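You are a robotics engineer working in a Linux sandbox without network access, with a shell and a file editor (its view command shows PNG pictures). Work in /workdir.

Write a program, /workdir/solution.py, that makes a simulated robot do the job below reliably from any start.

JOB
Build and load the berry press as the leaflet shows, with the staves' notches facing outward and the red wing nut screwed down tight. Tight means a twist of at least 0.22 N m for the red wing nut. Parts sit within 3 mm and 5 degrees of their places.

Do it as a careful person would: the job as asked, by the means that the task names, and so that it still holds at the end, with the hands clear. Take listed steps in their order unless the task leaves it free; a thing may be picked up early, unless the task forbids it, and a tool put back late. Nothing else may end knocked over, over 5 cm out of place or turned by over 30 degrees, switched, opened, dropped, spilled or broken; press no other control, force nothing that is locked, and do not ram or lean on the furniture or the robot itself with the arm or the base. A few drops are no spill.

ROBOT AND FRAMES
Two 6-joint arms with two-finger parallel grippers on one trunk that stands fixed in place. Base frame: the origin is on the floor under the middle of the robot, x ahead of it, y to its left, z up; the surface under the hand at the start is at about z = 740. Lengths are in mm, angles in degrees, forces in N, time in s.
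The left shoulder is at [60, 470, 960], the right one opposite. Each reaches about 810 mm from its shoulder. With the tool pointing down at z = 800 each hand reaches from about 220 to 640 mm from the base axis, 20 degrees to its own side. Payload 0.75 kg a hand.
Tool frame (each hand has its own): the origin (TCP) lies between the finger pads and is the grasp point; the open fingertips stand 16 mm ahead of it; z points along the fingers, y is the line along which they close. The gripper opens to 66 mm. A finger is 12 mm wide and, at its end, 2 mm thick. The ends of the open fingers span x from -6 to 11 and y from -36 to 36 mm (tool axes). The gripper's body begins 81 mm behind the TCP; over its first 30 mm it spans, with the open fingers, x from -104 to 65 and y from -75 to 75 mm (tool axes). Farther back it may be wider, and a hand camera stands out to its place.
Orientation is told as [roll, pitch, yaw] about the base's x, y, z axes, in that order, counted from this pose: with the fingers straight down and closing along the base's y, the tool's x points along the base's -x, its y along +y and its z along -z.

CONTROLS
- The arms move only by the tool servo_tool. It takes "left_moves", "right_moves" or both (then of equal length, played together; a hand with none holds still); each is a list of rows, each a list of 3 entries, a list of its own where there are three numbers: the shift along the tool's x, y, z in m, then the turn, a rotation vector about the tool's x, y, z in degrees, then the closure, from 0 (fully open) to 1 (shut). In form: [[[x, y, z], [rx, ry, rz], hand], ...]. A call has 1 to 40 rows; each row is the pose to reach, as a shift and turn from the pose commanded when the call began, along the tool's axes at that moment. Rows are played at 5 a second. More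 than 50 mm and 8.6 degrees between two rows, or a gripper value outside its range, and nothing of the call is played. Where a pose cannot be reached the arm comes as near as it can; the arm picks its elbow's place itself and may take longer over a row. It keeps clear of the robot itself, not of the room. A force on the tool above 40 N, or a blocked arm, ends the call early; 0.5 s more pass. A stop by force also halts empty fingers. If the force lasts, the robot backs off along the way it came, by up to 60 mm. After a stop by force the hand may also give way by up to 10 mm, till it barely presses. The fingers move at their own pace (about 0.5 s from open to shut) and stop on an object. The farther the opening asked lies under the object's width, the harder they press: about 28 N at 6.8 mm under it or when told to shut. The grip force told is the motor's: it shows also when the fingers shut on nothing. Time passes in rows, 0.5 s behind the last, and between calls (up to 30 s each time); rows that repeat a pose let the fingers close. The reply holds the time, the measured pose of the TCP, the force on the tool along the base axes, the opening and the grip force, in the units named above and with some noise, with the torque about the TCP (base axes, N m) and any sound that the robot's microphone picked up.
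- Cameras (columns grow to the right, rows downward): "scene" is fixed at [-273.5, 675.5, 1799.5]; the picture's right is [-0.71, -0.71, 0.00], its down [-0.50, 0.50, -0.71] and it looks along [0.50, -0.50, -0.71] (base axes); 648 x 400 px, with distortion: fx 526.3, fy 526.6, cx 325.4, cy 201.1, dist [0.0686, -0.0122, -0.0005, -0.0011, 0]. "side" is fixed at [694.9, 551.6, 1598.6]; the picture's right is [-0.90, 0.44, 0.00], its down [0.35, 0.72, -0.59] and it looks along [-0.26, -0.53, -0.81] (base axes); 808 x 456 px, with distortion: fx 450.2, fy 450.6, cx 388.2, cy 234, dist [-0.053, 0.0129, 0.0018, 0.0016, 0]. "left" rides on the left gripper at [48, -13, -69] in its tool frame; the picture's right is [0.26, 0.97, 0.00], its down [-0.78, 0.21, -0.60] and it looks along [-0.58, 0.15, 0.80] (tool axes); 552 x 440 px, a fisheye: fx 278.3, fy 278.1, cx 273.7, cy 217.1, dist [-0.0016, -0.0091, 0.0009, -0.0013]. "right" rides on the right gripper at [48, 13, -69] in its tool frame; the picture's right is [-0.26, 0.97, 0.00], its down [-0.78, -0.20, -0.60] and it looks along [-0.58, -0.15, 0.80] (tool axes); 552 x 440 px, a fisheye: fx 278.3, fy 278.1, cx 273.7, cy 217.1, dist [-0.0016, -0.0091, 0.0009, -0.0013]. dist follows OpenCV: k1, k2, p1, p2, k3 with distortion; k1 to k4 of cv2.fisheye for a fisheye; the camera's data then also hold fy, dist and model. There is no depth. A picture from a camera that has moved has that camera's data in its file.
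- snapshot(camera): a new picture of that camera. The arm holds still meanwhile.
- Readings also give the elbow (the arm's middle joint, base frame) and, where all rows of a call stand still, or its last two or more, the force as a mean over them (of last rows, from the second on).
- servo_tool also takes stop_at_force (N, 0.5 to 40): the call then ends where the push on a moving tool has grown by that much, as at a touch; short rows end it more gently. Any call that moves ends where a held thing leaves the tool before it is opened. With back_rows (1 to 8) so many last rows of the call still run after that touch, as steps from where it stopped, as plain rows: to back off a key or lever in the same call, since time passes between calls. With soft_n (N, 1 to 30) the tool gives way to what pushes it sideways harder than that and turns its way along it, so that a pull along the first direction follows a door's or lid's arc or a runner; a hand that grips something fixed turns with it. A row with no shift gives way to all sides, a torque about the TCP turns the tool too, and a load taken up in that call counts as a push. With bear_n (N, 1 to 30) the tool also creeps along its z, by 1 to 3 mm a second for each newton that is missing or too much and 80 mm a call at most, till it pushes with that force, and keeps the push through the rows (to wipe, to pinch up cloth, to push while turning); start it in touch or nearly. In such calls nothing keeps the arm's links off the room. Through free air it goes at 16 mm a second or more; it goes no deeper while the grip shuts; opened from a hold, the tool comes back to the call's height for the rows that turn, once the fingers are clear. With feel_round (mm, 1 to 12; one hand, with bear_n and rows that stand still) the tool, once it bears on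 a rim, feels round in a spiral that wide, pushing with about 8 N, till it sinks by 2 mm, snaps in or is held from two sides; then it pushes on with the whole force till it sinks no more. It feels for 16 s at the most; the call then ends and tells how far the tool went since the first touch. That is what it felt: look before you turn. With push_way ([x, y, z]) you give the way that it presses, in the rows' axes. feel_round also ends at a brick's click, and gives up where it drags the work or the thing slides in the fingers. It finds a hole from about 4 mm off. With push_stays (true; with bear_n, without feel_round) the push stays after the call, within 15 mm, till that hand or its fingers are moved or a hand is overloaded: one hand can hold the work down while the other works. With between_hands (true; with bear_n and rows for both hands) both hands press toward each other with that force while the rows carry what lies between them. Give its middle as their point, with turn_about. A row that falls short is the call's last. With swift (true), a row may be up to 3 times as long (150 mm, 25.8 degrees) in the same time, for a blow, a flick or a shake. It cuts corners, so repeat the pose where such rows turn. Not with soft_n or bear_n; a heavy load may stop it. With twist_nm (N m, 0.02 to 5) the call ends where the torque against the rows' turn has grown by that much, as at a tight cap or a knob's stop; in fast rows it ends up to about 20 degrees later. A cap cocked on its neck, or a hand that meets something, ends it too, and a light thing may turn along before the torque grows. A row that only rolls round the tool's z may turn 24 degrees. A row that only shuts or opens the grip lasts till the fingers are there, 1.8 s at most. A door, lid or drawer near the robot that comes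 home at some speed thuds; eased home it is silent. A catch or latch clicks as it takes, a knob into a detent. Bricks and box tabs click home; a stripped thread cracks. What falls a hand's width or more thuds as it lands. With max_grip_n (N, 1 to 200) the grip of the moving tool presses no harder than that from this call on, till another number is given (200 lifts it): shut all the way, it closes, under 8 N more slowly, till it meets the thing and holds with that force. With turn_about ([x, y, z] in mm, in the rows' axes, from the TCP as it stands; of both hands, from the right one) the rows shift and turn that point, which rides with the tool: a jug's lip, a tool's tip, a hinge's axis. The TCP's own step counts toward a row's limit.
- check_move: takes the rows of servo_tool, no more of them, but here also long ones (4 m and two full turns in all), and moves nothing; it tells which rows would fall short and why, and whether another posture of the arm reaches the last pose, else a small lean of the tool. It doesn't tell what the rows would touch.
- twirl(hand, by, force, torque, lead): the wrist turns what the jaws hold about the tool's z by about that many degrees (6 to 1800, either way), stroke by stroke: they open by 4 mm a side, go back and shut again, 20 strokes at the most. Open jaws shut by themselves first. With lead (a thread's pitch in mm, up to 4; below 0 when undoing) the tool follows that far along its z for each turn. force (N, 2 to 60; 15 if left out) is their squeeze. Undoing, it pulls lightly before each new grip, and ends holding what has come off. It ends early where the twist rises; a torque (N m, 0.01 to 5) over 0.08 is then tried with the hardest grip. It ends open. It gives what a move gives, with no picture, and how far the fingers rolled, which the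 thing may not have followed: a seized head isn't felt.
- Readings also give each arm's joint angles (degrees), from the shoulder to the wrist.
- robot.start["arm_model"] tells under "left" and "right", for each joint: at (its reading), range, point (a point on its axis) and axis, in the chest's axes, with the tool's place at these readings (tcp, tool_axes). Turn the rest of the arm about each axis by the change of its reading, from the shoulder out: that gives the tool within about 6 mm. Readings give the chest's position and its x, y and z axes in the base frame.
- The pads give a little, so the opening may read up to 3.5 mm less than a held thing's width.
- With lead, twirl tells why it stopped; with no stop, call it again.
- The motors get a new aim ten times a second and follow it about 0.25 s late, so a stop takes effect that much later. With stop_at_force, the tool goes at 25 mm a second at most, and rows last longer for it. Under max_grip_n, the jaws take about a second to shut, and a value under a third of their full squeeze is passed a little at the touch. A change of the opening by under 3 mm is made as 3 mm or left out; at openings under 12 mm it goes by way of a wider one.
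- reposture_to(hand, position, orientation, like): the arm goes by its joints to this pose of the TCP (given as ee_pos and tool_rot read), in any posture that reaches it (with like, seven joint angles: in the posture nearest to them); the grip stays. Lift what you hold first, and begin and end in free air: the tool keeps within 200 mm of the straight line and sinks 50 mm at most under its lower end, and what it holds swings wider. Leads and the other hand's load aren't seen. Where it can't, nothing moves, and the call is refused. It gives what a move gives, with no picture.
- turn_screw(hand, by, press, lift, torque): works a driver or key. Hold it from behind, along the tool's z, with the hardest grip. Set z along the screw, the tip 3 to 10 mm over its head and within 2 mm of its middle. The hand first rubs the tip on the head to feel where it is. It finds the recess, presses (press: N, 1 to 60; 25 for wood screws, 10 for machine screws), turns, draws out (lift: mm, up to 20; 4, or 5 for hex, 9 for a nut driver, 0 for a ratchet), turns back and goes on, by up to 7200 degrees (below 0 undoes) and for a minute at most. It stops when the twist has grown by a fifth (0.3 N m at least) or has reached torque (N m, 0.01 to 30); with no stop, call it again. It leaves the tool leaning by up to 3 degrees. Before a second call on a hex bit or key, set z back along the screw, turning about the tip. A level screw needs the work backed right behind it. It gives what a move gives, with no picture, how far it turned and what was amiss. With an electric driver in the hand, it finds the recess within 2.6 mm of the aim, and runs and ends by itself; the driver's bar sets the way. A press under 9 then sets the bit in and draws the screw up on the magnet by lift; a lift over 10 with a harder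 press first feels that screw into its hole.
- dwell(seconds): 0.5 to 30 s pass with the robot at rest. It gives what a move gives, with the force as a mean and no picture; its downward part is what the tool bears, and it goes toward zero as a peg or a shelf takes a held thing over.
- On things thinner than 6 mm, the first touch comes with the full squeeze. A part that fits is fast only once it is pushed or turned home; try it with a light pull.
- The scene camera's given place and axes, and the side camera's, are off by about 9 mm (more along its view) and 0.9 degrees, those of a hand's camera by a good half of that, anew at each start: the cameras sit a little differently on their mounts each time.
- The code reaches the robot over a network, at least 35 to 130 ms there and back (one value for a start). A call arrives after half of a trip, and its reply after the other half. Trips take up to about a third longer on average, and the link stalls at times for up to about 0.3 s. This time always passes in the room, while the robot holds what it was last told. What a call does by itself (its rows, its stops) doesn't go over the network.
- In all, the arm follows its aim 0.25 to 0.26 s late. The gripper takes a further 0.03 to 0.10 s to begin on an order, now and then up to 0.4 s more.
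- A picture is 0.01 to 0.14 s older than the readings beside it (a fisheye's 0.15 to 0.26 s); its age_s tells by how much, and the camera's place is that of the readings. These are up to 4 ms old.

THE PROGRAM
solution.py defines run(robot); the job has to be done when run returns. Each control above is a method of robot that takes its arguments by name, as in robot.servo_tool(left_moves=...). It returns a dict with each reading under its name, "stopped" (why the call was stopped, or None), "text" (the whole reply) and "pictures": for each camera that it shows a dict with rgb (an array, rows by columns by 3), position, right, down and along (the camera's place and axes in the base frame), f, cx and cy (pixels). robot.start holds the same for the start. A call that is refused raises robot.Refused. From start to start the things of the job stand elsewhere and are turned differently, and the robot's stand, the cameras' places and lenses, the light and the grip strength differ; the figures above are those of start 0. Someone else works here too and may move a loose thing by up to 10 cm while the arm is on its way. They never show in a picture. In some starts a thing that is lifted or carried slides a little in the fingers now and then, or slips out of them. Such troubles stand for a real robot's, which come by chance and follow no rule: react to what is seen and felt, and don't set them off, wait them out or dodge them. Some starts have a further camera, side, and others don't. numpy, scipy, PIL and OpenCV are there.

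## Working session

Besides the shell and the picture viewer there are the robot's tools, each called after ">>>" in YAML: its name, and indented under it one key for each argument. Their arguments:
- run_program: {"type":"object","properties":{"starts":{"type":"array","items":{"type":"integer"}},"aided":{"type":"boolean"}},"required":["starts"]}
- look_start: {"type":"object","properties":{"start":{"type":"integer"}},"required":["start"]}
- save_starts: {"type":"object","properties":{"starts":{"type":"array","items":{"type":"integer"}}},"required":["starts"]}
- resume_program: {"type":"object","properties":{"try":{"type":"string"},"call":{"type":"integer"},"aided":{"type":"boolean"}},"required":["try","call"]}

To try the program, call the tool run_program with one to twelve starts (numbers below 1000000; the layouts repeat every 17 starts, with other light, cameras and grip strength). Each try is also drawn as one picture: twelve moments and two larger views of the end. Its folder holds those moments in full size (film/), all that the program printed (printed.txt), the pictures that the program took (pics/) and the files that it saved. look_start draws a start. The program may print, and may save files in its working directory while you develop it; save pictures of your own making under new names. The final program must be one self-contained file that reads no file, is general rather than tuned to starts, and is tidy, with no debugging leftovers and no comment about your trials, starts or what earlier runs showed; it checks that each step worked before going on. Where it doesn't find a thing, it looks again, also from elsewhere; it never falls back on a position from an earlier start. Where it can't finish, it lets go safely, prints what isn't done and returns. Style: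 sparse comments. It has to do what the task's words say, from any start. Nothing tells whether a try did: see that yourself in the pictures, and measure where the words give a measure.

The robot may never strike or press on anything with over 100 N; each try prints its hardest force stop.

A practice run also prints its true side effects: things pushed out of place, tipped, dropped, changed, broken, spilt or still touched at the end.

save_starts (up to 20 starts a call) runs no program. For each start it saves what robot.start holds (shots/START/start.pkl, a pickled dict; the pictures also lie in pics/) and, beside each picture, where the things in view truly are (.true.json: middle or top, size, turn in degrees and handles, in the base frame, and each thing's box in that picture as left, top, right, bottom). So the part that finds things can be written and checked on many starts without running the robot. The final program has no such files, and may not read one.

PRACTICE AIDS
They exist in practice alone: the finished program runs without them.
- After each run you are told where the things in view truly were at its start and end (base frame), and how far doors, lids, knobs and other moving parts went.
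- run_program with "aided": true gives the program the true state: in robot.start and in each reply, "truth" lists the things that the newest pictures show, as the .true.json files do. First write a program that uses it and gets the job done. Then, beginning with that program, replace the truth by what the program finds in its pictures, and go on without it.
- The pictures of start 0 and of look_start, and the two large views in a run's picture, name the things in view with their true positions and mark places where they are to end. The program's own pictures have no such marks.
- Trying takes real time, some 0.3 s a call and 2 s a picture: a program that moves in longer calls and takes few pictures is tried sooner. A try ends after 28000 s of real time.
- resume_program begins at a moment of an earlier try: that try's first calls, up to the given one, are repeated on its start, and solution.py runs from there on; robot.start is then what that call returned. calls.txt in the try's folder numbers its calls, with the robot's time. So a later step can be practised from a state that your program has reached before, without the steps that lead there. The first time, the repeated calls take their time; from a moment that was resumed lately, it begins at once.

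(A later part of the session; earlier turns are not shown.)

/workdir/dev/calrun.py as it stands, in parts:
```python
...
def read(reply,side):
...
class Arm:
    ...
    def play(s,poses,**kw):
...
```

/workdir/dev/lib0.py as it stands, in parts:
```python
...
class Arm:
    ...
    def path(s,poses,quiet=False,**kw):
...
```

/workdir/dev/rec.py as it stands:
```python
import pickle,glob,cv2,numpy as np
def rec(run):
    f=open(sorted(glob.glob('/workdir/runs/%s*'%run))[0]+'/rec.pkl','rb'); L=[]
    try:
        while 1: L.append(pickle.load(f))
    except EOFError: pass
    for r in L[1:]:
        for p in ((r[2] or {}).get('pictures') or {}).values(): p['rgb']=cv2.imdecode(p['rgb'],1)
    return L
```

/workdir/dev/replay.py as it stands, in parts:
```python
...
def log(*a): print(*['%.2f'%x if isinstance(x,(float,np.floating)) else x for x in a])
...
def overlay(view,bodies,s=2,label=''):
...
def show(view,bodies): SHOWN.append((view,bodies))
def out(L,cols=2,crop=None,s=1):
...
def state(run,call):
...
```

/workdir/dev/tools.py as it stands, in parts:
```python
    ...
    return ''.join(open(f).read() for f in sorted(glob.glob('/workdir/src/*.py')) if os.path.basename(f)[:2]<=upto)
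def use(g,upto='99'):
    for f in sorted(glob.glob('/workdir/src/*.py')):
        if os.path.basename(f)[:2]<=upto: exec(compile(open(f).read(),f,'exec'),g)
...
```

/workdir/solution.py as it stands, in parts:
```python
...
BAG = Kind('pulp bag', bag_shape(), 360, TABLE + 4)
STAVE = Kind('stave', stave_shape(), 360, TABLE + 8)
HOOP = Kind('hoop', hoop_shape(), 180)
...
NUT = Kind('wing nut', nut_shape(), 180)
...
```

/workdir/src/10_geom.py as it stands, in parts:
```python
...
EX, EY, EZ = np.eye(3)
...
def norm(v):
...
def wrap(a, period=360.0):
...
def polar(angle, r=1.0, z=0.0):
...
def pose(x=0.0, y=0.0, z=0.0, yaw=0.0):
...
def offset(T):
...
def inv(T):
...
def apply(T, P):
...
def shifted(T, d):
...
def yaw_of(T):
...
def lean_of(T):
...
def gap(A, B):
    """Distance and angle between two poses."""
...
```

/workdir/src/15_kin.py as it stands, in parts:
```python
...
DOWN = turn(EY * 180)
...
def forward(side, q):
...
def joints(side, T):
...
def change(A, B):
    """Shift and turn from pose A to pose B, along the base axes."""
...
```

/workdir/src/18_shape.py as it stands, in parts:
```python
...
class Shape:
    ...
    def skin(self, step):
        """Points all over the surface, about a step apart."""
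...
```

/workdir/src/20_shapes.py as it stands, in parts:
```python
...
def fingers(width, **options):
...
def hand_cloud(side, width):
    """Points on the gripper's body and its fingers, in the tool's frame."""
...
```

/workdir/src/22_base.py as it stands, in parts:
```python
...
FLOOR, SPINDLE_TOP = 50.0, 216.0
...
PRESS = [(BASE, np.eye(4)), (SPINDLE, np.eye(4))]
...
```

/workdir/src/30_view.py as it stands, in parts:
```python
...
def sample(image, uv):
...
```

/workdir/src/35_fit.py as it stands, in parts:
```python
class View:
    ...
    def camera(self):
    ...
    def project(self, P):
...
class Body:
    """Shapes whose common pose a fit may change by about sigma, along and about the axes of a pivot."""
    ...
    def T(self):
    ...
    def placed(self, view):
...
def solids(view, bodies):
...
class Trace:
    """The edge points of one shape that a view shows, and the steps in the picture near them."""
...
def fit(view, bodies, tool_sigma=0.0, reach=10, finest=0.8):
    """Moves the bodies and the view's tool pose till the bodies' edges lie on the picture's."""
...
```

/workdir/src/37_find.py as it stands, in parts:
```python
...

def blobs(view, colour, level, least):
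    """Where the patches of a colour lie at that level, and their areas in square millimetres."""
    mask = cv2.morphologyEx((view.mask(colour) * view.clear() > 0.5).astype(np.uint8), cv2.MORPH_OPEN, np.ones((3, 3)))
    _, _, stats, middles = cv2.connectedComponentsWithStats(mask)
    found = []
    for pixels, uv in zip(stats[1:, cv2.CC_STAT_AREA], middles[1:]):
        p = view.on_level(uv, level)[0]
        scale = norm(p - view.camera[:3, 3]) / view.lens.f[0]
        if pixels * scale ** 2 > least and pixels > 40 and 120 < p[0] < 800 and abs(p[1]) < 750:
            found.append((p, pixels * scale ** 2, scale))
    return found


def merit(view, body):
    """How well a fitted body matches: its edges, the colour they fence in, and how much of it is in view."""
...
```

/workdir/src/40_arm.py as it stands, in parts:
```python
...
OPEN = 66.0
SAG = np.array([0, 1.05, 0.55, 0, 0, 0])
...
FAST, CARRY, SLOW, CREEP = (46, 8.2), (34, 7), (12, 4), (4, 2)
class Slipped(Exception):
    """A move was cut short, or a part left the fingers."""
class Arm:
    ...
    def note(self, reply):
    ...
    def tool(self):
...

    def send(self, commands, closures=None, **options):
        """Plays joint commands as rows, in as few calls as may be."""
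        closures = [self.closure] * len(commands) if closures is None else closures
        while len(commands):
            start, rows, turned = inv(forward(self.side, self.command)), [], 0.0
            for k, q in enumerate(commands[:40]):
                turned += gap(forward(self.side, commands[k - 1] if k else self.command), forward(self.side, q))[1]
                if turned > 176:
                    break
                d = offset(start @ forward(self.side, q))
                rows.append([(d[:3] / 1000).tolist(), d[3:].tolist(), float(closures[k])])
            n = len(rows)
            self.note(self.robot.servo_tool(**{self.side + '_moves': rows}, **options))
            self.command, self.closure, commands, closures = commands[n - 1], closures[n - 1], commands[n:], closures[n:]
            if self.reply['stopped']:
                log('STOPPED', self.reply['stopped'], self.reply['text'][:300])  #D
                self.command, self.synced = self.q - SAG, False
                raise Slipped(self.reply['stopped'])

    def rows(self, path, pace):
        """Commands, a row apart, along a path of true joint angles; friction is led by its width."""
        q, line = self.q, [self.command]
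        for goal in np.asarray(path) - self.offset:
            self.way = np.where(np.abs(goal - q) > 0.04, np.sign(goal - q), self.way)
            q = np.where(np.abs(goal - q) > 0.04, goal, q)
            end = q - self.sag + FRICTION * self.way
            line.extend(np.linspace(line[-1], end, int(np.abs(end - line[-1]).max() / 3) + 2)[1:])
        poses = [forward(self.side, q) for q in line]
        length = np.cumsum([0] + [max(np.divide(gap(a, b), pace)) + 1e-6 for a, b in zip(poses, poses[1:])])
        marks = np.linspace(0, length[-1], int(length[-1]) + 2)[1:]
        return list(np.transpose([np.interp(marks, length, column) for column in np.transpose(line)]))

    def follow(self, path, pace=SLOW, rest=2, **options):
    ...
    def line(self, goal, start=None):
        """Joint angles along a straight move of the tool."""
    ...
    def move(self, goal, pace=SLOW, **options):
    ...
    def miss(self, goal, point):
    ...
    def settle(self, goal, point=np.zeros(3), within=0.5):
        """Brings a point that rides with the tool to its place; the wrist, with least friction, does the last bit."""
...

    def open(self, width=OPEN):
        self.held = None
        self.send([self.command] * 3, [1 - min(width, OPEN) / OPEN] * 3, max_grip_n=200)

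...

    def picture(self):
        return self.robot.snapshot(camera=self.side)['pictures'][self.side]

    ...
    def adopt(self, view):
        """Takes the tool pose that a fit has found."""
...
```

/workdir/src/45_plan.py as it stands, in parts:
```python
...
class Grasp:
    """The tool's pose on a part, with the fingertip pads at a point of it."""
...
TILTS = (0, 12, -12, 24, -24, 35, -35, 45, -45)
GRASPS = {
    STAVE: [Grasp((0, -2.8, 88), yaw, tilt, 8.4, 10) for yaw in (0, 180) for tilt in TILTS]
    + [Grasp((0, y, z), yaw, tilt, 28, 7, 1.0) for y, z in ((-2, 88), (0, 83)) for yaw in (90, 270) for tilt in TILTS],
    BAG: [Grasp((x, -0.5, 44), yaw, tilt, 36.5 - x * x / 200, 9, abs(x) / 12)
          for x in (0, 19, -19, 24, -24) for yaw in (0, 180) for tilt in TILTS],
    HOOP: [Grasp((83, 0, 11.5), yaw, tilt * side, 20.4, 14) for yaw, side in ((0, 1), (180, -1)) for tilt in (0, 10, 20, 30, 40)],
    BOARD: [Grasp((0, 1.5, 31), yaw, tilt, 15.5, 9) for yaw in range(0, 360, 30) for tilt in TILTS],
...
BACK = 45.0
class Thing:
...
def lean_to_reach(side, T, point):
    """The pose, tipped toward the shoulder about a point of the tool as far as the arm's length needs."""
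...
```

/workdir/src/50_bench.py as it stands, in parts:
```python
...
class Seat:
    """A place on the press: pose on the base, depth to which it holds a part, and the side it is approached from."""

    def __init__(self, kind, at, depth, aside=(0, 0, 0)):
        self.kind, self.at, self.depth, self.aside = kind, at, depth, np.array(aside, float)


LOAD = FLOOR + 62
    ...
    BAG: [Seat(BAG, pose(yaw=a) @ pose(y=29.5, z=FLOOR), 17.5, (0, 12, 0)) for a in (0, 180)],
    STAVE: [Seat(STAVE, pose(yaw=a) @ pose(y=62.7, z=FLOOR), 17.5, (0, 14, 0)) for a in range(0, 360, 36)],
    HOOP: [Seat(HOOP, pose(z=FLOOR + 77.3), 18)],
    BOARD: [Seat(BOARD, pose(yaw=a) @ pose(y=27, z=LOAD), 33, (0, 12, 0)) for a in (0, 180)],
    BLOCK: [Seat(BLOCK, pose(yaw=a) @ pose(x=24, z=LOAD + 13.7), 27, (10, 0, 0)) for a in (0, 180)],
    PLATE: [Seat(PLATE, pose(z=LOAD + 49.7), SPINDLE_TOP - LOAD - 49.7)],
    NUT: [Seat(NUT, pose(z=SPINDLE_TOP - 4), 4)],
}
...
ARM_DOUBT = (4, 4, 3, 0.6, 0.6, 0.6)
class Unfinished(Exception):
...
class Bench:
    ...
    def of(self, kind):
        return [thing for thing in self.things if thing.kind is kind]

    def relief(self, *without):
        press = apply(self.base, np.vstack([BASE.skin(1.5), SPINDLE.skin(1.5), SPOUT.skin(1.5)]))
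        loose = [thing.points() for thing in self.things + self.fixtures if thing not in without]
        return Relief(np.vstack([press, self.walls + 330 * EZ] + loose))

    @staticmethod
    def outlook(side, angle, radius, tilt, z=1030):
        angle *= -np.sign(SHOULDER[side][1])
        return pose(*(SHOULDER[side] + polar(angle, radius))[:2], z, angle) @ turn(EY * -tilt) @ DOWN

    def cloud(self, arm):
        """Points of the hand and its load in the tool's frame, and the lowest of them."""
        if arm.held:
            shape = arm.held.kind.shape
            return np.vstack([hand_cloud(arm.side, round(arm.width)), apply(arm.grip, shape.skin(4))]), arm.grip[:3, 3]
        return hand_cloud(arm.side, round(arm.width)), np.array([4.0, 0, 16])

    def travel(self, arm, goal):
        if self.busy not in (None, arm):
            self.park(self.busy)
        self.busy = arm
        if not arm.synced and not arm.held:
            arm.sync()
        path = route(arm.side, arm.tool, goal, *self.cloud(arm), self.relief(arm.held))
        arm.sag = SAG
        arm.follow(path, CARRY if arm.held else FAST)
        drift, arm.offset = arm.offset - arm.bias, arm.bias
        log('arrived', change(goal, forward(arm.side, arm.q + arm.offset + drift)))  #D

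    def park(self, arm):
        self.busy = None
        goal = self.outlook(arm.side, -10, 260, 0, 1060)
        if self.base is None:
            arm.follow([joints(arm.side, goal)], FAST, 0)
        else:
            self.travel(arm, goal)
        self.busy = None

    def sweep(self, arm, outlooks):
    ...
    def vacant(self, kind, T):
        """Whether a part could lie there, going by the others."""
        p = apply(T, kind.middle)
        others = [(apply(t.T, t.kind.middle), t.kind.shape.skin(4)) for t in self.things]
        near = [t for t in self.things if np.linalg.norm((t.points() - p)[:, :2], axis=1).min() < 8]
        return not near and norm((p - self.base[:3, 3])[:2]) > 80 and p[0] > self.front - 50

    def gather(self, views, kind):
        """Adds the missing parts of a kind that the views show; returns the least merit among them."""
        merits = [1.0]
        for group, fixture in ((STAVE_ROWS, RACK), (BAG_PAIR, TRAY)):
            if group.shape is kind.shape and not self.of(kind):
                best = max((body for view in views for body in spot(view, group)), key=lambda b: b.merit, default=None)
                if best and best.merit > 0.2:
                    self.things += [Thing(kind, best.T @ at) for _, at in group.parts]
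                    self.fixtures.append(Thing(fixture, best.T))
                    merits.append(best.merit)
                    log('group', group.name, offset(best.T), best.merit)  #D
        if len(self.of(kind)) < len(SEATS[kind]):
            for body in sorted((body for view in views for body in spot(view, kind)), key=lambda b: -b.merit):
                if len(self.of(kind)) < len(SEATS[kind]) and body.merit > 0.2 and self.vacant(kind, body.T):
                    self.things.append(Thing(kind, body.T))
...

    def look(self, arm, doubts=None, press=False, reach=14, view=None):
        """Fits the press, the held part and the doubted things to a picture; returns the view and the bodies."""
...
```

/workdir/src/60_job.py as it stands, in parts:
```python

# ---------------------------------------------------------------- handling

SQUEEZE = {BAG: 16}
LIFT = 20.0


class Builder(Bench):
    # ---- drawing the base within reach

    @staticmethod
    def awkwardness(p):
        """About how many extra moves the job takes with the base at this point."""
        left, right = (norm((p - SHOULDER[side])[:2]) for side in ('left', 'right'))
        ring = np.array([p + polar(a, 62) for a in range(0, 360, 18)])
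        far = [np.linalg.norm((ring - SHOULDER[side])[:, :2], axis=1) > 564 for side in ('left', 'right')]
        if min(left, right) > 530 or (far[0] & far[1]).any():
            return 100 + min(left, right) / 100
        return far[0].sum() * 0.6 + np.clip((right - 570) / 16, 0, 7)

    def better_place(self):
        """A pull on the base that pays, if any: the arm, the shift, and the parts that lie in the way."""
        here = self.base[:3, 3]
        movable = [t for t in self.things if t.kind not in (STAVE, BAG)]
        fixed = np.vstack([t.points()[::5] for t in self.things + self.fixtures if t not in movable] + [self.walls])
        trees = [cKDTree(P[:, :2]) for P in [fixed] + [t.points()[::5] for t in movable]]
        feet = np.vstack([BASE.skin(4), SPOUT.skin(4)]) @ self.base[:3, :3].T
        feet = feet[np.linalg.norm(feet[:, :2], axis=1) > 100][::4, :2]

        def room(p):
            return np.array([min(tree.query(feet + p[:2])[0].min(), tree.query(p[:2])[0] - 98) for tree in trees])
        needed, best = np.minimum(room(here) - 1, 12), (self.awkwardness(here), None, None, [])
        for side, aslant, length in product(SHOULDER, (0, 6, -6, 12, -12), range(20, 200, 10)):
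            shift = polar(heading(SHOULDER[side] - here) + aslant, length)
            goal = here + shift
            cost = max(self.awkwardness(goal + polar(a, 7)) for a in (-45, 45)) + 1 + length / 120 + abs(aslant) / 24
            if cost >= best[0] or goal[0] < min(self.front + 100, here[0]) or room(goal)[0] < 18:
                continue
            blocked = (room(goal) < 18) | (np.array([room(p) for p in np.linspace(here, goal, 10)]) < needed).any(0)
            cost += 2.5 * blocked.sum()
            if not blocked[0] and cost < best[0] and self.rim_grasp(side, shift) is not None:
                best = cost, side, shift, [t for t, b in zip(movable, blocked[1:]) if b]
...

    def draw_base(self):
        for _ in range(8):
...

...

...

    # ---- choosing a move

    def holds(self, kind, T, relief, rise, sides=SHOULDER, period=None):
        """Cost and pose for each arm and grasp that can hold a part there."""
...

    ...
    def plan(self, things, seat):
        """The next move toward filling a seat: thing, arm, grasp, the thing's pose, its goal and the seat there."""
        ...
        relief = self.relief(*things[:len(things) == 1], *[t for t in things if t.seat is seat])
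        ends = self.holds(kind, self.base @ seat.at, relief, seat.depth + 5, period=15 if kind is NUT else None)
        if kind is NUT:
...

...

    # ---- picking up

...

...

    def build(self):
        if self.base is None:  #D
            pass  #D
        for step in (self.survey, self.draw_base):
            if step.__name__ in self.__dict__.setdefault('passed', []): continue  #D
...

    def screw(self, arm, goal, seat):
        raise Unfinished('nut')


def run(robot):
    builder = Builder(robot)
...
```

View /workdir/tmp/a.png

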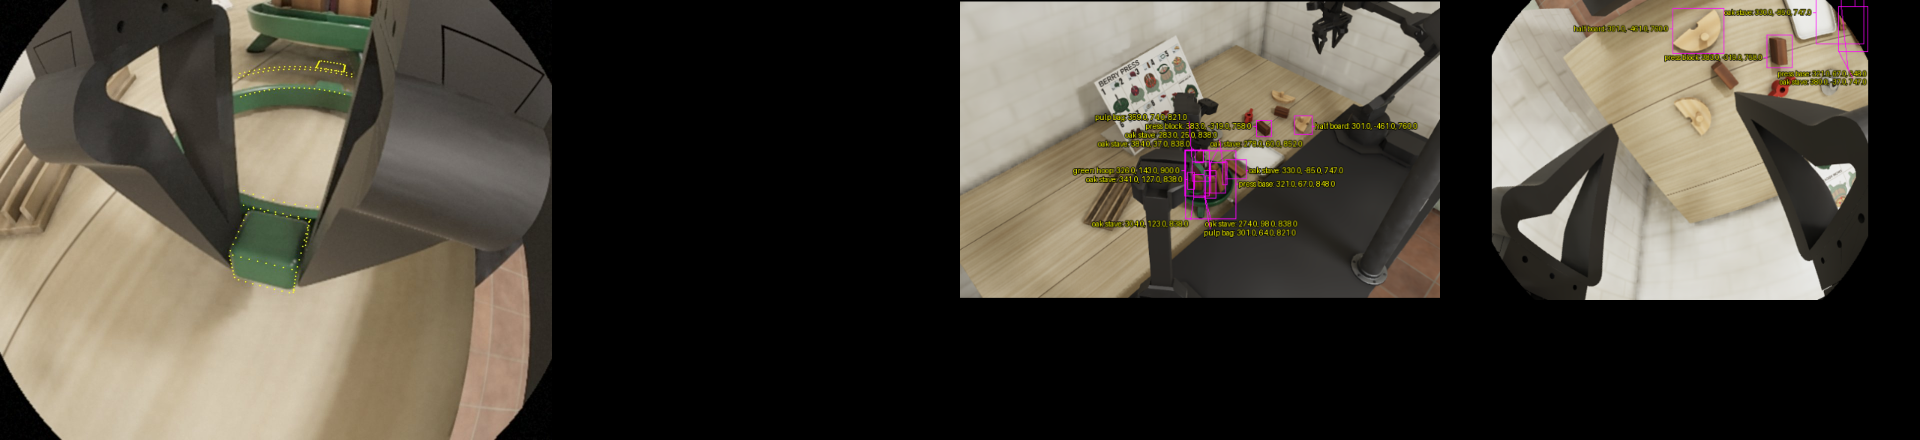

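```bash
cd /workdir; python3 - <<'E'
import re
def edit(p,*pairs):
    s=open(p).read()
    for a,b in pairs:
        assert a in s,(p,a); s=s.replace(a,b)
    open(p,'w').write(s)
open('dev/ed.py','w').write('''def edit(p,*pairs):
    p='/workdir/'+p; s=open(p).read()
    for a,b in pairs:
        assert s.count(a)==1,(p,s.count(a),a); s=s.replace(a,b)
    open(p,'w').write(s)
def between(p,a,b,new):
    p='/workdir/'+p; s=open(p).read(); i=s.index(a); j=s.index(b,i+1) if b else len(s); open(p,'w').write(s[:i]+new+s[j:])
''')
edit('src/37_find.py',('''def blobs(''','''def swing(view, body, steps):
    """Starts a body at that one of a grid of motions at which its outline best fences in its colour."""
    shape, frame = body.parts[0][0], view.tool @ body.pivot if body.held else body.pivot
    trace = Trace(view, shape, body.placed(view), solids(view, [body]))
    if trace.rim.sum() < 8:
        return
    every = np.flatnonzero(trace.rim)[::trace.rim.sum() // 150 + 1]
    P, normal, weight = apply(inv(frame), trace.P[every]), trace.normal[every], trace.weight[every]
    mask, D = cv2.GaussianBlur(view.mask(shape.colour), (0, 0), 1.5), np.array(list(product(*steps)), float)
    turns = Rotation.from_rotvec(D[:, 3:], degrees=True).as_matrix()
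    uv = view.project(apply(frame, P @ turns.transpose(0, 2, 1) + D[:, None, :3]))
    match = (sample(mask, uv - 2.5 * normal) - sample(mask, uv + 2.5 * normal)) @ weight / weight.sum()
    body.d = D[np.argmax(match - 0.01 * np.linalg.norm(D / body.sigma, axis=1))]


def span(reach, step):
    return np.arange(-reach, reach + step / 2, step)


def blobs('''))
edit('src/45_plan.py',
 ("Grasp((0, -2.8, 88), yaw, tilt, 8.4, 10)","Grasp((0, -2.7, 88.5), yaw, tilt, 8.6, 7)"),
 ("yaw, tilt, 28, 7, 1.0)","yaw, tilt, 29, 7, 1.0)"),
 ("    HOOP: [Grasp((83, 0, 11.5), yaw, tilt * side, 20.4, 14) for yaw, side in ((0, 1), (180, -1)) for tilt in (0, 10, 20, 30, 40)],",
  "    HOOP: [Grasp(polar(a, r, 11.5), a + yaw, tilt, width, 8, cost) for yaw in (90, 270) for tilt in TILTS[:5]\n           for a, r, width, cost in [(0, 79.2, 24.5, 0)] + [(a, 70, 6, 1) for a in (36, 72, 108, 144)]],"))
edit('src/50_bench.py',
 ('''    """A place on the press: pose on the base, depth to which it holds a part, and the side it is approached from."""

    def __init__(self, kind, at, depth, aside=(0, 0, 0)):
        self.kind, self.at, self.depth, self.aside = kind, at, depth, np.array(aside, float)
''','''    """A place on the press: its pose on the base, the depth to which it holds a part, the side it is approached from,
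    whether it guides the part, and the height from which the part slides home by itself."""

    def __init__(self, kind, at, depth, aside=(0, 0, 0), guides=False, fall=0.0):
        self.kind, self.at, self.depth, self.aside = kind, at, depth, np.array(aside, float)
        self.guides, self.fall = guides, fall
'''),
 ("z=FLOOR), 17.5, (0, 14, 0))","z=FLOOR), 17.5, (0, 8, 0), True)"),
 ("Seat(HOOP, pose(z=FLOOR + 77.3), 18)","Seat(HOOP, pose(z=FLOOR + 77.6), 18, guides=True, fall=7)"),
 ("pose(y=27, z=LOAD), 33, (0, 12, 0))","pose(y=27.2, z=LOAD), 33, (0, 12, 0))"),
 ("SPINDLE_TOP - LOAD - 49.7)]","SPINDLE_TOP - LOAD - 49.7, guides=True)]"),
 ("Seat(NUT, pose(z=SPINDLE_TOP - 4), 4)","Seat(NUT, pose(z=SPINDLE_TOP - 3), 3, guides=True)"),
 ("        others = [(apply(t.T, t.kind.middle), t.kind.shape.skin(4)) for t in self.things]\n",""))
s=open('src/50_bench.py').read(); a=s.index("    def look(self")
s=s[:a]+'''    @staticmethod
    def feel_grip(arm, view):
        """Measures how the part sits in the fingers."""
        hoop = arm.held.kind is HOOP
        body = Body(arm.held.kind.parts, arm.grip, (2.5, 0.7, 2.5, 4 if hoop else 1.5, 5, 2.5), held=True, pivot=pose(4, 0, 8))
        swing(view, body, [span(6, 2), [0], span(6, 2), span(8 if hoop else 2, 2), span(12, 1.5), [0]])
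        fit(view, [body], reach=6)
        log('grip %.2f' % body.score, body.d)  #D
        arm.grip = body.T
        return Body(body.parts, body.T, held=True)

    def look(self, arm, doubts=None, press=False, reach=14, view=None):
        """Fits the held part, the press and the doubted things to a picture; returns the view and the bodies."""
        view, doubts = view or arm.view(), doubts or {}
        view.masks['oak'] = view.mask('tan' if press or arm.held else 'glossy oak')
        bodies = {'press': Body(PRESS, self.base, seen=press)}
        for thing in self.things:
            if thing is arm.held:
                bodies[thing] = self.feel_grip(arm, view)
            elif norm(thing.T[:3, 3] - view.camera[:3, 3]) < 330 or thing in doubts:
                middle = pose(*apply(thing.T, thing.kind.middle), yaw_of(thing.T))
                bodies[thing] = Body(thing.kind.parts, thing.T, doubts.get(thing, 0), pivot=middle, seen=thing in doubts)
        fit(view, list(bodies.values()), ARM_DOUBT, reach)
        show(view, bodies)  #D
        return view, bodies
'''
open('src/50_bench.py','w').write(s)
edit('src/32_colours.py',("    'tan':","    'glossy oak': lambda light, red, blue: between(red, 0.13, 0.6, 0.07),\n    'tan':"))
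E
cd dev; python3 - <<'E'
from replay import *
L=[]
for c in (159,323,335,400,502,536):
    b=state('015',c); arm=b.arm; v=arm.view(); p=v.tool[:3,3]
    th=min(b.of(STAVE),key=lambda t:norm((t.T[:3,3]-p)[:2])); mates=[t for t in b.of(STAVE) if norm(t.T[:3,3]-th.T[:3,3])<110]
    v,B=b.look(arm,{t:(1.5,1.5,0,1,1,2) for t in mates},False,26); print(c,np.round([B[t].score for t in mates],2),merit(v,B[th]),B[th].d,change(arm.tool,v.tool))
    L.append(overlay(v,B))
    for t in mates: t.T=t.T@pose(yaw=180)
    v,B=b.look(arm,{t:(1.5,1.5,0,1,1,2) for t in mates},False,26); print('   flipped',np.round([B[t].score for t in mates],2))
out(L,3,(150,300,750,880),.7)
for c in (169,173,214,276,390,408,546,63,98,104):
    b=state('015',c); arm=b.arm; g=min(GRASPS[arm.held.kind],key=lambda g:sum(gap(inv(g.T),arm.grip))); arm.grip=inv(g.T)
    t=time.time(); v,B=b.look(arm,{},True,16); print(c,B['press'].score,B[arm.held].score,time.time()-t)
E
```

```text
159 [0.7 0.7 0.  0.8 0.8 0.8] 0.3604357653809903 [-0.1  0.5 -0.  -0.1  0.1  0.6] [-0.5 -0.7  1.1  0.1 -0.2 -0.2]
   flipped [0.5 0.5 0.  0.7 0.7 0.7]
323 [0.7 0.7 0.7 0.6 0.7] 0.41715310621156915 [ 0.2 -0.5 -0.  -0.1  0.3  0.4] [ 3.4  0.5  5.3 -0.2  0.2  0. ]
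   flipped [0.6 0.6 0.6 0.6 0.5]
335 [0.5 0.7 0.6 0.6 0.7] 0.3982543149676779 [-0.6 -0.9 -0.  -0.1  0.2  0.9] [ 2.3  1.1  6.4 -0.6  0.   0.1]
   flipped [0.6 0.5 0.5 0.6 0.5]
400 [0.7 0.7 0.6 0.7] 0.3961531986097295 [ 0.   0.  -0.  -0.5  0.4  0.4] [ 4.9  1.9  4.6 -0.2 -0.1 -0.5]
   flipped [0.7 0.7 0.6 0.5]
502 [0.6 0.7 0.7] 0.44211496396113653 [ 0.3  0.6 -0.  -0.3  0.3  0.9] [ 3.5  1.5  5.  -0.1  0.1 -0.1]
   flipped [0.5 0.5 0.5]
536 [0.8 0.7] 0.4268275775017755 [-0.1  1.2  0.   1.3 -0.3 -1.3] [ 3.3 -0.2  2.2 -0.1 -0.5 -0.1]
   flipped [0.4 0.7]
grip 0.74 [-0.3  0.2 -0.1  0.7  0.7  0.6]
169 0.6584338448318201 0.7360555352201421 0.16873908042907715
grip 0.72 [-0.3  0.1 -0.4  0.4  0.6  0.2]
173 0.6632616603106289 0.7240144546386494 0.16252899169921875
grip 0.77 [-1.3  0.1 -0.2  0.5  0.8  0.3]
214 0.641562649774776 0.7738188023105576 0.16418123245239258
grip 0.77 [-0.7  0.1  0.9 -0.   0.5  0.6]
276 0.7108954667388746 0.7546471565241444 0.16772079467773438
grip 0.77 [-0.5  0.1  0.   0.1  0.9  0.2]
390 0.7376239447869015 0.7413737568207172 0.171600341796875
grip 0.77 [ 0.7  0.1 -0.1  0.7  1.1  0.1]
408 0.5994095795166796 0.7657933146515972 0.16109657287597656
grip 0.75 [-0.9  0.2 -1.4  0.2  0.7  0.5]
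546 0.588416035512829 0.7466261618483234 0.1734001636505127
grip 0.67 [-1.4 -0.1 -1.9  0.2 -1.6 -0.5]
63 0.7310497764325006 0.6671423797279085 0.14175081253051758
grip 0.42 [-2.2 -1.2 -1.9  1.   4.7 -1.1]
98 0.7141090371200925 0.3921913709119444 0.16132354736328125
grip 0.33 [-1.8 -1.  -0.7  1.7  5.2 -1.2]
104 0.6570845772923959 0.32004346980480447 0.16797590255737305
```

View /workdir/tmp/a.png

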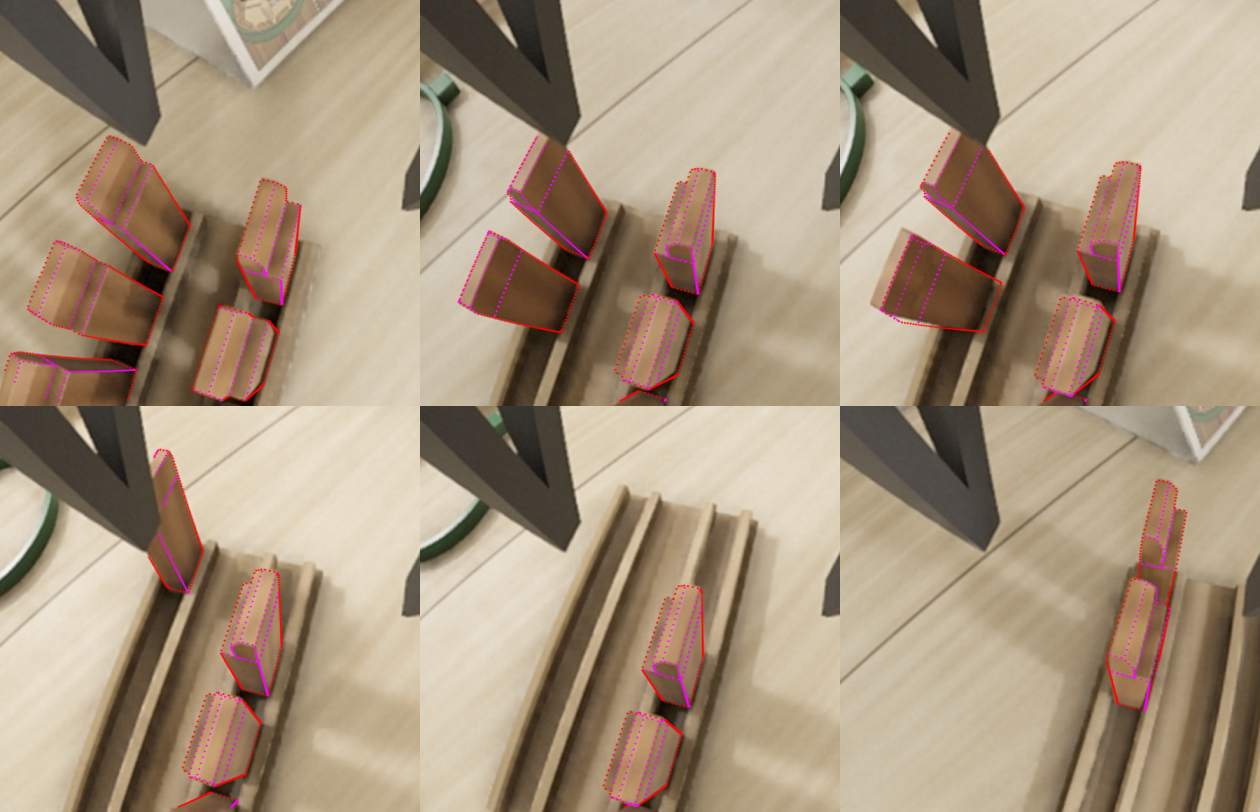

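```bash
cd /workdir/dev; python3 - <<'E'
from replay import *
L=[];M=[]
for c in (63,98,104):
    b=state('015',c); arm=b.arm; g=min(GRASPS[arm.held.kind],key=lambda g:sum(gap(inv(g.T),arm.grip))); arm.grip=inv(g.T)
    v,B=b.look(arm,{},True,16); L.append(overlay(v,B))
    M.append(cv2.resize(cv2.cvtColor((v.mask('berry')*255).astype(np.uint8)[::-1,::-1],8),None,fx=2,fy=2))
out(L+M,3,(250,200,850,880),.7)
E
```

```text
grip 0.67 [-1.4 -0.1 -1.9  0.2 -1.6 -0.5]
grip 0.42 [-2.2 -1.2 -1.9  1.   4.7 -1.1]
grip 0.33 [-1.8 -1.  -0.7  1.7  5.2 -1.2]
```

View /workdir/tmp/a.png

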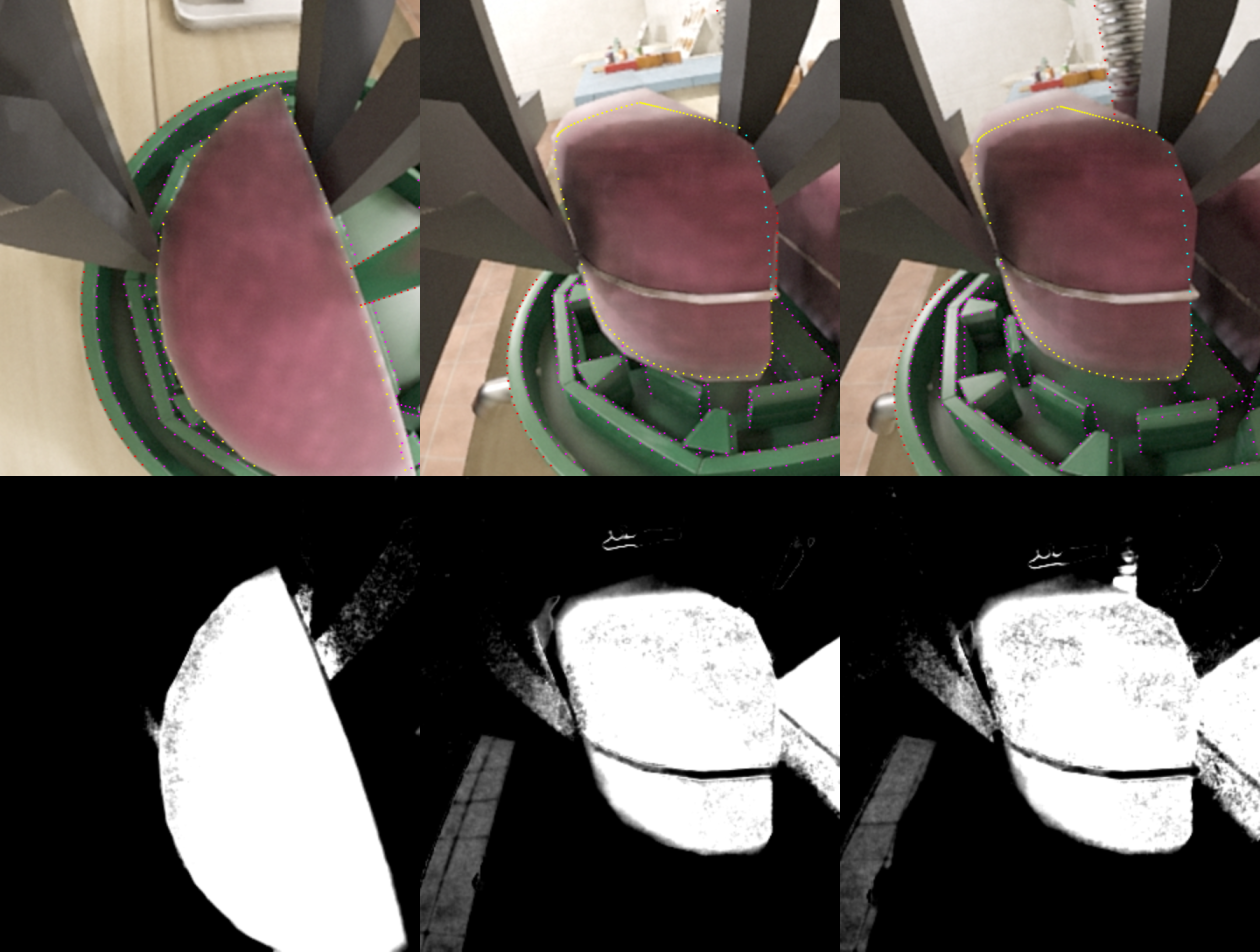

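```bash
cd /workdir; python3 - <<'E'
import sys; sys.path.insert(0,'dev'); from ed import *
s=open('src/60_job.py').read()
cut=lambda a,b:s[s.index(a):s.index(b)]
planner='''

# ---------------------------------------------------------------- choosing moves

LIFT = 20.0


class Planner(Bench):
'''+cut("    def holds(self","    # ---- picking up")+cut("    @staticmethod\n    def awkwardness","    def draw_base").rstrip()+'\n'
open('src/55_planner.py','w').write(planner)
base=cut("    def draw_base","    # ---- choosing a move")
open('src/60_hands.py','w').write('''

# ---------------------------------------------------------------- handling

SQUEEZE = {BAG: 18}
GENTLE = (7, 3)


class Handler(Planner):
    rack_known = False

    def roomy(self, arm, T):
        return self.relief().room(apply(T, hand_cloud(arm.side, OPEN))) >= 7.5

    def pick(self, thing, arm, grasp, T):
        """Looks at a part from just behind the grasp and takes it; False if it isn't as expected."""
        thing.T, kind = T, thing.kind
        hover = T @ grasp.T @ pose(z=-BACK)
        opening = OPEN if self.roomy(arm, hover) else grasp.opening
        if abs(arm.width - opening) > 4:
            arm.open(opening)
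        self.travel(arm, hover)
        if not self.sight(arm, thing):
            return False
        if max(gap(T, thing.T)) > 12:
            return False
        goal = thing.T @ grasp.T
        near = goal @ pose(z=-28)
        arm.closure = 1 - grasp.opening / OPEN
        arm.follow(arm.line(goal @ pose(z=-38)) + arm.line(near, goal @ pose(z=-38)))
        arm.settle(near, within=1.2)
        arm.move(goal, GENTLE)
        arm.settle(goal, within=1.8)
        arm.close(SQUEEZE.get(kind, 200))
        log('gripped', arm.width, grasp.width, arm.squeeze, change(goal, arm.tool))  #D
        if not -4.5 < arm.width - grasp.width < 3.5:
            arm.open(grasp.opening)
            arm.move(arm.tool @ pose(z=-BACK))
            return False
        arm.held, arm.grip = thing, inv(grasp.T)
        rise = thing.seat.depth + 5 if thing.seat else LIFT
        thing.seat = None
        arm.move(shifted(arm.tool, rise * EZ), GENTLE, rest=0)
        return True

    def sight(self, arm, thing):
        """Measures a part's pose from near by; False if it isn't there."""
        kind = thing.kind
        mates = [t for t in self.of(kind) if norm(t.T[:3, 3] - thing.T[:3, 3]) < 110 and bool(t.seat) == bool(thing.seat)]
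        doubt = (1.5, 1.5, 1, 2, 2, 3) if thing.seat else (1.5, 1.5, 0, 1, 1, 2) if kind is STAVE else (6, 6, 0, 0, 0, 6)
        view, bodies = self.look(arm, {t: doubt for t in mates}, bool(thing.seat), 26)
        if kind is STAVE and not self.rack_known:
            self.rack_known = True
            self.flip_staves()
            flipped = self.look(arm, {t: doubt for t in mates}, False, 26, arm.view(view.pic))[1]
            log('rack', [round(sum(b[t].score for t in mates), 1) for b in (bodies, flipped)])  #D
            if sum(flipped[t].score - bodies[t].score for t in mates) > 0:
                return False
            self.flip_staves()
        good = merit(view, bodies[thing])
        log('sight', kind.name, 'score %.2f merit %.2f' % (bodies[thing].score, good), bodies[thing].d, change(arm.tool, view.tool))  #D
        arm.adopt(view)
        thing.T = bodies[thing].T
        return True

    def flip_staves(self):
        for thing in self.of(STAVE):
            thing.T = thing.T @ pose(yaw=180)

    def aim(self, arm, goal, seat, reach=6):
        """Looks at the held part and its seat; returns the tool pose that puts the one in the other."""
        doubts = {t: (0.7, 0.7, 0.5, 0.7, 0.7, 1) for t in self.things if t.seat and seat and seat.kind not in (BAG, STAVE)}
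        view, bodies = self.look(arm, doubts, bool(seat), reach)
        log('aim', 'press %.2f' % bodies['press'].score, change(arm.tool, view.tool), view.spread)  #D
        if seat:
            arm.adopt(view)
            arm.bias = 0.8 * arm.bias + 0.2 * arm.offset
        return goal @ inv(arm.grip)

    def align(self, arm, goal, seat, height):
        """Steadies the held part that high over its goal, by eye; returns the tool pose at the goal."""
        for _ in range(3):
            T = goal @ inv(arm.grip)
            arm.settle(lean_to_reach(arm.side, shifted(T, height * EZ), arm.grip[:3, 3]), arm.grip[:3, 3], 0.6 if seat else 3)
            if not seat:
                break
            T = self.aim(arm, goal, seat)
            d = arm.miss(shifted(T, height * EZ), arm.grip[:3, 3])
            log('gate', d)  #D
            if norm(d[:2]) < 1.0 and norm(d[3:]) < 2.2:
                break
        return T

    def present(self, arm, goal, seat):
        """Brings the held part to rest just over the mouth of its seat; returns the tool pose at the goal."""
        depth = seat.depth if seat else 2
        aside = (self.base @ seat.at)[:3, :3] @ seat.aside if seat else np.zeros(3)
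        T = goal @ inv(arm.grip)
        self.travel(arm, lean_to_reach(arm.side, shifted(T, aside + (depth + 16) * EZ), arm.grip[:3, 3]))
        T = self.aim(arm, goal, seat, 16)
        over, gate = (lean_to_reach(arm.side, shifted(T, (depth + h) * EZ), arm.grip[:3, 3]) for h in (14, 4))
        arm.follow(arm.line(over) + arm.line(gate, over), GENTLE)
        return self.align(arm, goal, seat, depth + 4)

    @staticmethod
    def sink(arm, T, height):
        """Lowers the held part straight down to that height over its goal; returns the height it has reached."""
        arm.move(shifted(arm.tool, (arm.miss(T, arm.grip[:3, 3])[2] + height) * EZ), CREEP, rest=1)
        log('sunk to', height, arm.miss(T, arm.grip[:3, 3]), arm.force)  #D
        return -arm.miss(T, arm.grip[:3, 3])[2]

    def lower(self, arm, goal, seat):
        """Takes the held part to its goal; False if it hangs on the way."""
        T, fall = self.present(arm, goal, seat), seat.fall if seat else 0
        if seat and self.sink(arm, T, seat.depth - 10) > seat.depth - 3:
            return False
        if seat and not seat.guides:
            if seat.depth > 20 and self.sink(arm, T, 5) > 12:
                return False
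            T = self.align(arm, goal, seat, 5)
        return any(self.sink(arm, T, fall - 2) < fall + limit for limit in (1.5, 4.5))

    def put(self, arm, grasp, goal, seat):
        thing = arm.held
        for _ in range(5):
            if self.lower(arm, goal, seat):
                break
            arm.sag = SAG
            arm.move(shifted(arm.tool, (arm.miss(goal @ inv(arm.grip), arm.grip[:3, 3])[2] + (seat.depth if seat else 0) + 10) * EZ), GENTLE)
        else:
            raise Unfinished('the ' + thing.kind.name + ' would not go down')
        thing.T, thing.seat = goal, seat
        self.release(arm, grasp.opening)
        if seat:
            self.inspect(arm, thing)

    def release(self, arm, opening):
        arm.ease()
        arm.open(opening)
        hover = arm.tool @ pose(z=-BACK)
        arm.move(hover, (10, 3), rest=0)
        if self.roomy(arm, hover):
            arm.open()

    def inspect(self, arm, thing):
        view, bodies = self.look(arm, {thing: (2, 2, 3, 3, 3, 3)}, True, 12)
        arm.adopt(view)
        middle = pose(*thing.kind.middle)
        d = change(thing.T @ middle, bodies[thing].T @ middle)
        thing.T = bodies[thing].T
        log('PLACED', thing.kind.name, 'score %.2f merit %.2f' % (bodies[thing].score, merit(view, bodies[thing])), d)  #D
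''')
open('src/70_job.py','w').write('''

# ---------------------------------------------------------------- the job

PITCH = 3.0


class Builder(Handler):
'''+base+'''    def screw(self, arm, grasp, goal, seat):
        nut = arm.held
        goal = goal @ pose(yaw=wrap(joints(arm.side, goal @ inv(arm.grip))[5] + 155, 360))
        T = self.present(arm, goal, seat)
        self.sink(arm, T, -4)
        self.look(arm, {}, True)
        for k in range(2):
            arm.roll(155, 12)
            log('started', arm.miss(T, np.zeros(3)), arm.force, arm.reply[arm.side + '_wrist_torque'])  #D
        self.look(arm, {}, True)
        nut.T, nut.seat = arm.tool @ arm.grip, seat
        for k in range(40):
            arm.ease()
            arm.open(48)
            arm.move(shifted(arm.tool, 26 * EZ), (10, 3), rest=0)
            arm.roll(-180, 23)
            nut.T = pose(*self.base[:2, 3], nut.T[2, 3], yaw_of(nut.T))
            view, bodies = self.look(arm, {nut: (0.5, 0.5, 3, 1, 1, 6)}, True, 12)
            arm.adopt(view)
            nut.T = bodies[nut].T
            log('nut %.2f' % bodies[nut].score, offset(inv(self.base) @ nut.T), bodies[nut].d)  #D
            goal = min((pose(*self.base[:2, 3], nut.T[2, 3], yaw_of(nut.T) + a) @ grasp.T for a in (0, 180)), key=lambda T: gap(T, arm.tool)[1])
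            arm.move(goal, GENTLE)
            arm.settle(goal, within=2)
            arm.close(200)
            start, tight = arm.tool, False
            try:
                arm.roll(180, 8 if nut.T[2, 3] < 927 else 20, twist_nm=0.3)
            except Slipped:
                tight = True
            turned = wrap(yaw_of(start) - yaw_of(arm.tool) - 150) + 150
            log('stroke', turned, arm.width, change(start, arm.tool)[:3], arm.force, arm.reply[arm.side + '_wrist_torque'])  #D
            nut.T = shifted(nut.T @ pose(yaw=-turned), -PITCH * turned / 360 * EZ)
            if tight:
                break
        self.release(arm, 48)
        self.inspect(arm, nut)

    def carry(self, move, kind):
        if not move:
            raise Unfinished('no way was found to move the ' + kind.name)
        thing, arm, grasp, T, goal, seat = move
        log('move', arm.side, GRASPS[kind].index(grasp), 'lean %.0f' % lean_of(T @ grasp.T @ DOWN), T[:3, 3], goal[:3, 3], bool(seat))  #D
        if self.pick(thing, arm, grasp, T):
            (self.screw if seat and kind is NUT else self.put)(arm, grasp, goal, seat)

    def fill(self, seat, done):
        for _ in range(8):
            if any(t.seat is seat for t in self.things):
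                return
            self.carry(self.plan([t for t in self.of(seat.kind) if t.seat not in done], seat), seat.kind)
        raise Unfinished('the ' + seat.kind.name + ' would not go into its place')

'''+cut("    def build(self","    def screw(self").rstrip()+'\n\n\n'+s[s.index("def run(robot)"):])
import os; os.remove('src/60_job.py')
edit('src/70_job.py',("        if self.base is None:  #D\n            pass  #D\n",""))
edit('src/55_planner.py',("        ends = self.holds(kind, self.base @ seat.at, relief, seat.depth + 5, period=15 if kind is NUT else None)",
"""        if kind is HOOP:
            relief = self.relief(*things, *self.of(STAVE))
        ends = self.holds(kind, self.base @ seat.at, relief, seat.depth + 5, period=15 if kind is NUT else None)"""))
between('src/40_arm.py',"    def send(self","    def rows(self",'''    def play(self, rows, command, **options):
        self.note(self.robot.servo_tool(**{self.side + '_moves': rows}, **options))
        self.command = command
        if self.reply['stopped']:
            log('STOPPED', self.reply['stopped'])  #D
            self.command, self.synced = self.q - SAG, False
            raise Slipped(self.reply['stopped'])

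    def send(self, commands, **options):
        """Plays joint commands as rows, in as few calls as may be."""
        while commands:
            poses = [forward(self.side, q) for q in [self.command] + commands[:40]]
            n = (np.cumsum([gap(a, b)[1] for a, b in zip(poses, poses[1:])]) < 176).sum()
            steps = [offset(inv(poses[0]) @ T) for T in poses[1:n + 1]]
            self.play([[(d[:3] / 1000).tolist(), d[3:].tolist(), self.closure] for d in steps], commands[n - 1], **options)
            commands = commands[n:]

    def roll(self, angle, pace, **options):
        angles = np.linspace(0, angle, int(abs(angle) / pace) + 2)[1:]
        rows = [[[0, 0, 0], [0, 0, float(a)], self.closure] for a in angles]
        self.play(rows, self.command + [0, 0, 0, 0, 0, angle], **options)

''')
between('src/40_arm.py',"    def open(self","    def picture",'''    def ease(self):
        """Takes the strain off the joints, where the hand is."""
        self.sag, self.way = SAG, np.zeros(6)
        self.send(self.rows([self.q + self.offset], SLOW))

    def open(self, width=OPEN):
        self.held, self.closure = None, 1 - min(width, OPEN) / OPEN
        self.send([self.command] * 2)

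    def close(self, force):
        self.closure = 1.0
        self.send([self.command] * 3, max_grip_n=force)

''')
edit('src/50_bench.py',("""                    self.things += [Thing(kind, best.T @ at) for _, at in group.parts]
""","""                    facing = best.T @ pose(yaw=180 * (best.T[0, 1] > 0))
                    self.things += [Thing(kind, facing @ at) for _, at in group.parts]
"""))
E
sed -i "s/^def use(g,upto='99'):/def use(g,upto='99'):/" dev/tools.py; python3 build.py 015_start0 85
```

```text
1721 lines
```

>>> resume_program:
  try: "015_start0"
  call: 85

```text
start 0: the program ran to its end; ended at 448 s after 169 calls; force stops 0; side effects: bp bag1 is still touched; picture: runs/016_start0/film.png
truly, at the start (base frame, mm): press base middle [372.0, 18.0, 848.0], turned -84.0 degrees; oak stave middle [458.0, 373.0, 795.0], turned -63.0 degrees; oak stave middle [479.0, 334.0, 795.0], turned -63.0 degrees; oak stave middle [499.0, 295.0, 795.0], turned -63.0 degrees; oak stave middle [519.0, 255.0, 795.0], turned -63.0 degrees; oak stave middle [539.0, 216.0, 795.0], turned -63.0 degrees; oak stave middle [512.0, 400.0, 795.0], turned -63.0 degrees; oak stave middle [532.0, 361.0, 795.0], turned -63.0 degrees; oak stave middle [552.0, 322.0, 795.0], turned -63.0 degrees; oak stave middle [572.0, 283.0, 795.0], turned -63.0 degrees; oak stave middle [592.0, 244.0, 795.0], turned -63.0 degrees; green hoop middle [291.0, 272.0, 748.0], turned -82.0 degrees; pulp bag middle [336.0, -188.0, 775.0], turned -89.0 degrees; half board middle [301.0, -461.0, 760.0], turned -73.0 degrees; press block middle [383.0, -319.0, 758.0], turned 79.0 degrees; pulp bag middle [266.0, -189.0, 775.0], turned 91.0 degrees
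truly, at the end (base frame, mm): press base middle [317.0, 55.0, 848.0], turned -85.0 degrees; oak stave middle [458.0, 373.0, 795.0], turned -63.0 degrees; oak stave middle [479.0, 334.0, 795.0], turned -63.0 degrees; oak stave middle [499.0, 295.0, 795.0], turned -63.0 degrees; oak stave middle [519.0, 255.0, 795.0], turned -63.0 degrees; oak stave middle [539.0, 216.0, 795.0], turned -63.0 degrees; oak stave middle [512.0, 400.0, 795.0], turned -63.0 degrees; oak stave middle [532.0, 361.0, 795.0], turned -63.0 degrees; oak stave middle [552.0, 322.0, 795.0], turned -63.0 degrees; oak stave middle [572.0, 283.0, 795.0], turned -63.0 degrees; oak stave middle [592.0, 244.0, 795.0], turned -63.0 degrees; green hoop middle [291.0, 272.0, 748.0], turned -82.0 degrees; pulp bag middle [272.0, -221.0, 775.0], turned -112.0 degrees; half board middle [301.0, -461.0, 760.0], turned -73.0 degrees; press block middle [383.0, -319.0, 758.0], turned 79.0 degrees; pulp bag middle [207.0, -226.0, 766.0], turned 66.0 degrees
Not finished: the pulp bag would not go into its place
```

```bash
cd /workdir && ./lg 016 'move|sunk|PLACED|STOP|gripped|Error|END' | head -130
```

```text
[85 0] move right 78 lean 35 [341.5 -186.7 744] [305.6 64.9 790] True
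[117 254] gripped 16.60 33.62 16.10 [-20.5 9.4 -0.5 0.3 1.1 -3.1]
[119 258] move right 78 lean 35 [341.5 -186.7 744] [305.6 64.9 790] True
[139 285] gripped 20.50 33.62 15.80 [-17.4 12.7 11.8 -0.9 1.2 -3.2]
[141 289] move right 86 lean 35 [337.6 -194.5 744] [305.6 64.9 790] True
[145 298] move right 86 lean 35 [324.8 -198.6 744] [305.6 64.9 790] True
[164 324] gripped 0.00 33.62 0.90 [-24.6 11.5 4.2 -0.2 0.8 -3.1]
[166 327] move right 86 lean 35 [316.7 -196.5 744] [305.6 64.9 790] True
[186 353] gripped 0.00 33.62 0.10 [-15 9.4 7.6 0.1 0.8 -2.7]
[188 357] move right 86 lean 35 [309.9 -195.9 744] [305.6 64.9 790] True
[208 383] gripped 0.00 33.62 0.10 [-22.8 10.7 1.5 -0.3 0.7 -3.1]
[210 386] move right 86 lean 35 [301.8 -193.3 744] [305.6 64.9 790] True
[230 413] gripped 0.00 33.62 2.80 [-23.6 12.3 2.6 -0.4 0.5 -2.9]
[232 417] move right 86 lean 35 [296.4 -194.8 744] [305.6 64.9 790] True
[252 443] gripped 0.40 33.62 0.00 [-18.7 11.1 5.8 0.2 0.8 -3]
[254 448] END real 323
```

```bash
cd /workdir; head -3 runs/015_start0/calls.txt; sed -n '28,33p;54,56p;84,86p' runs/015_start0/calls.txt; tail -2 runs/015_start0/calls.txt; head -3 runs/016_start0/calls.txt
```

```text
1 0.8 s reposture_to
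2 3.4 s servo_tool
3 4.2 s reposture_to
28 32.3 s servo_tool
29 32.4 s snapshot
30 34.0 s servo_tool
31 40.4 s servo_tool
32 40.5 s snapshot
33 42.3 s servo_tool
54 83.6 s snapshot
55 85.2 s servo_tool
56 87.0 s servo_tool
84 128.5 s servo_tool
85 128.7 s snapshot
86 131.4 s servo_tool
603 872.9 s snapshot
604 877.0 s servo_tool
1 0.8 s reposture_to
2 3.4 s servo_tool
3 4.2 s reposture_to
```

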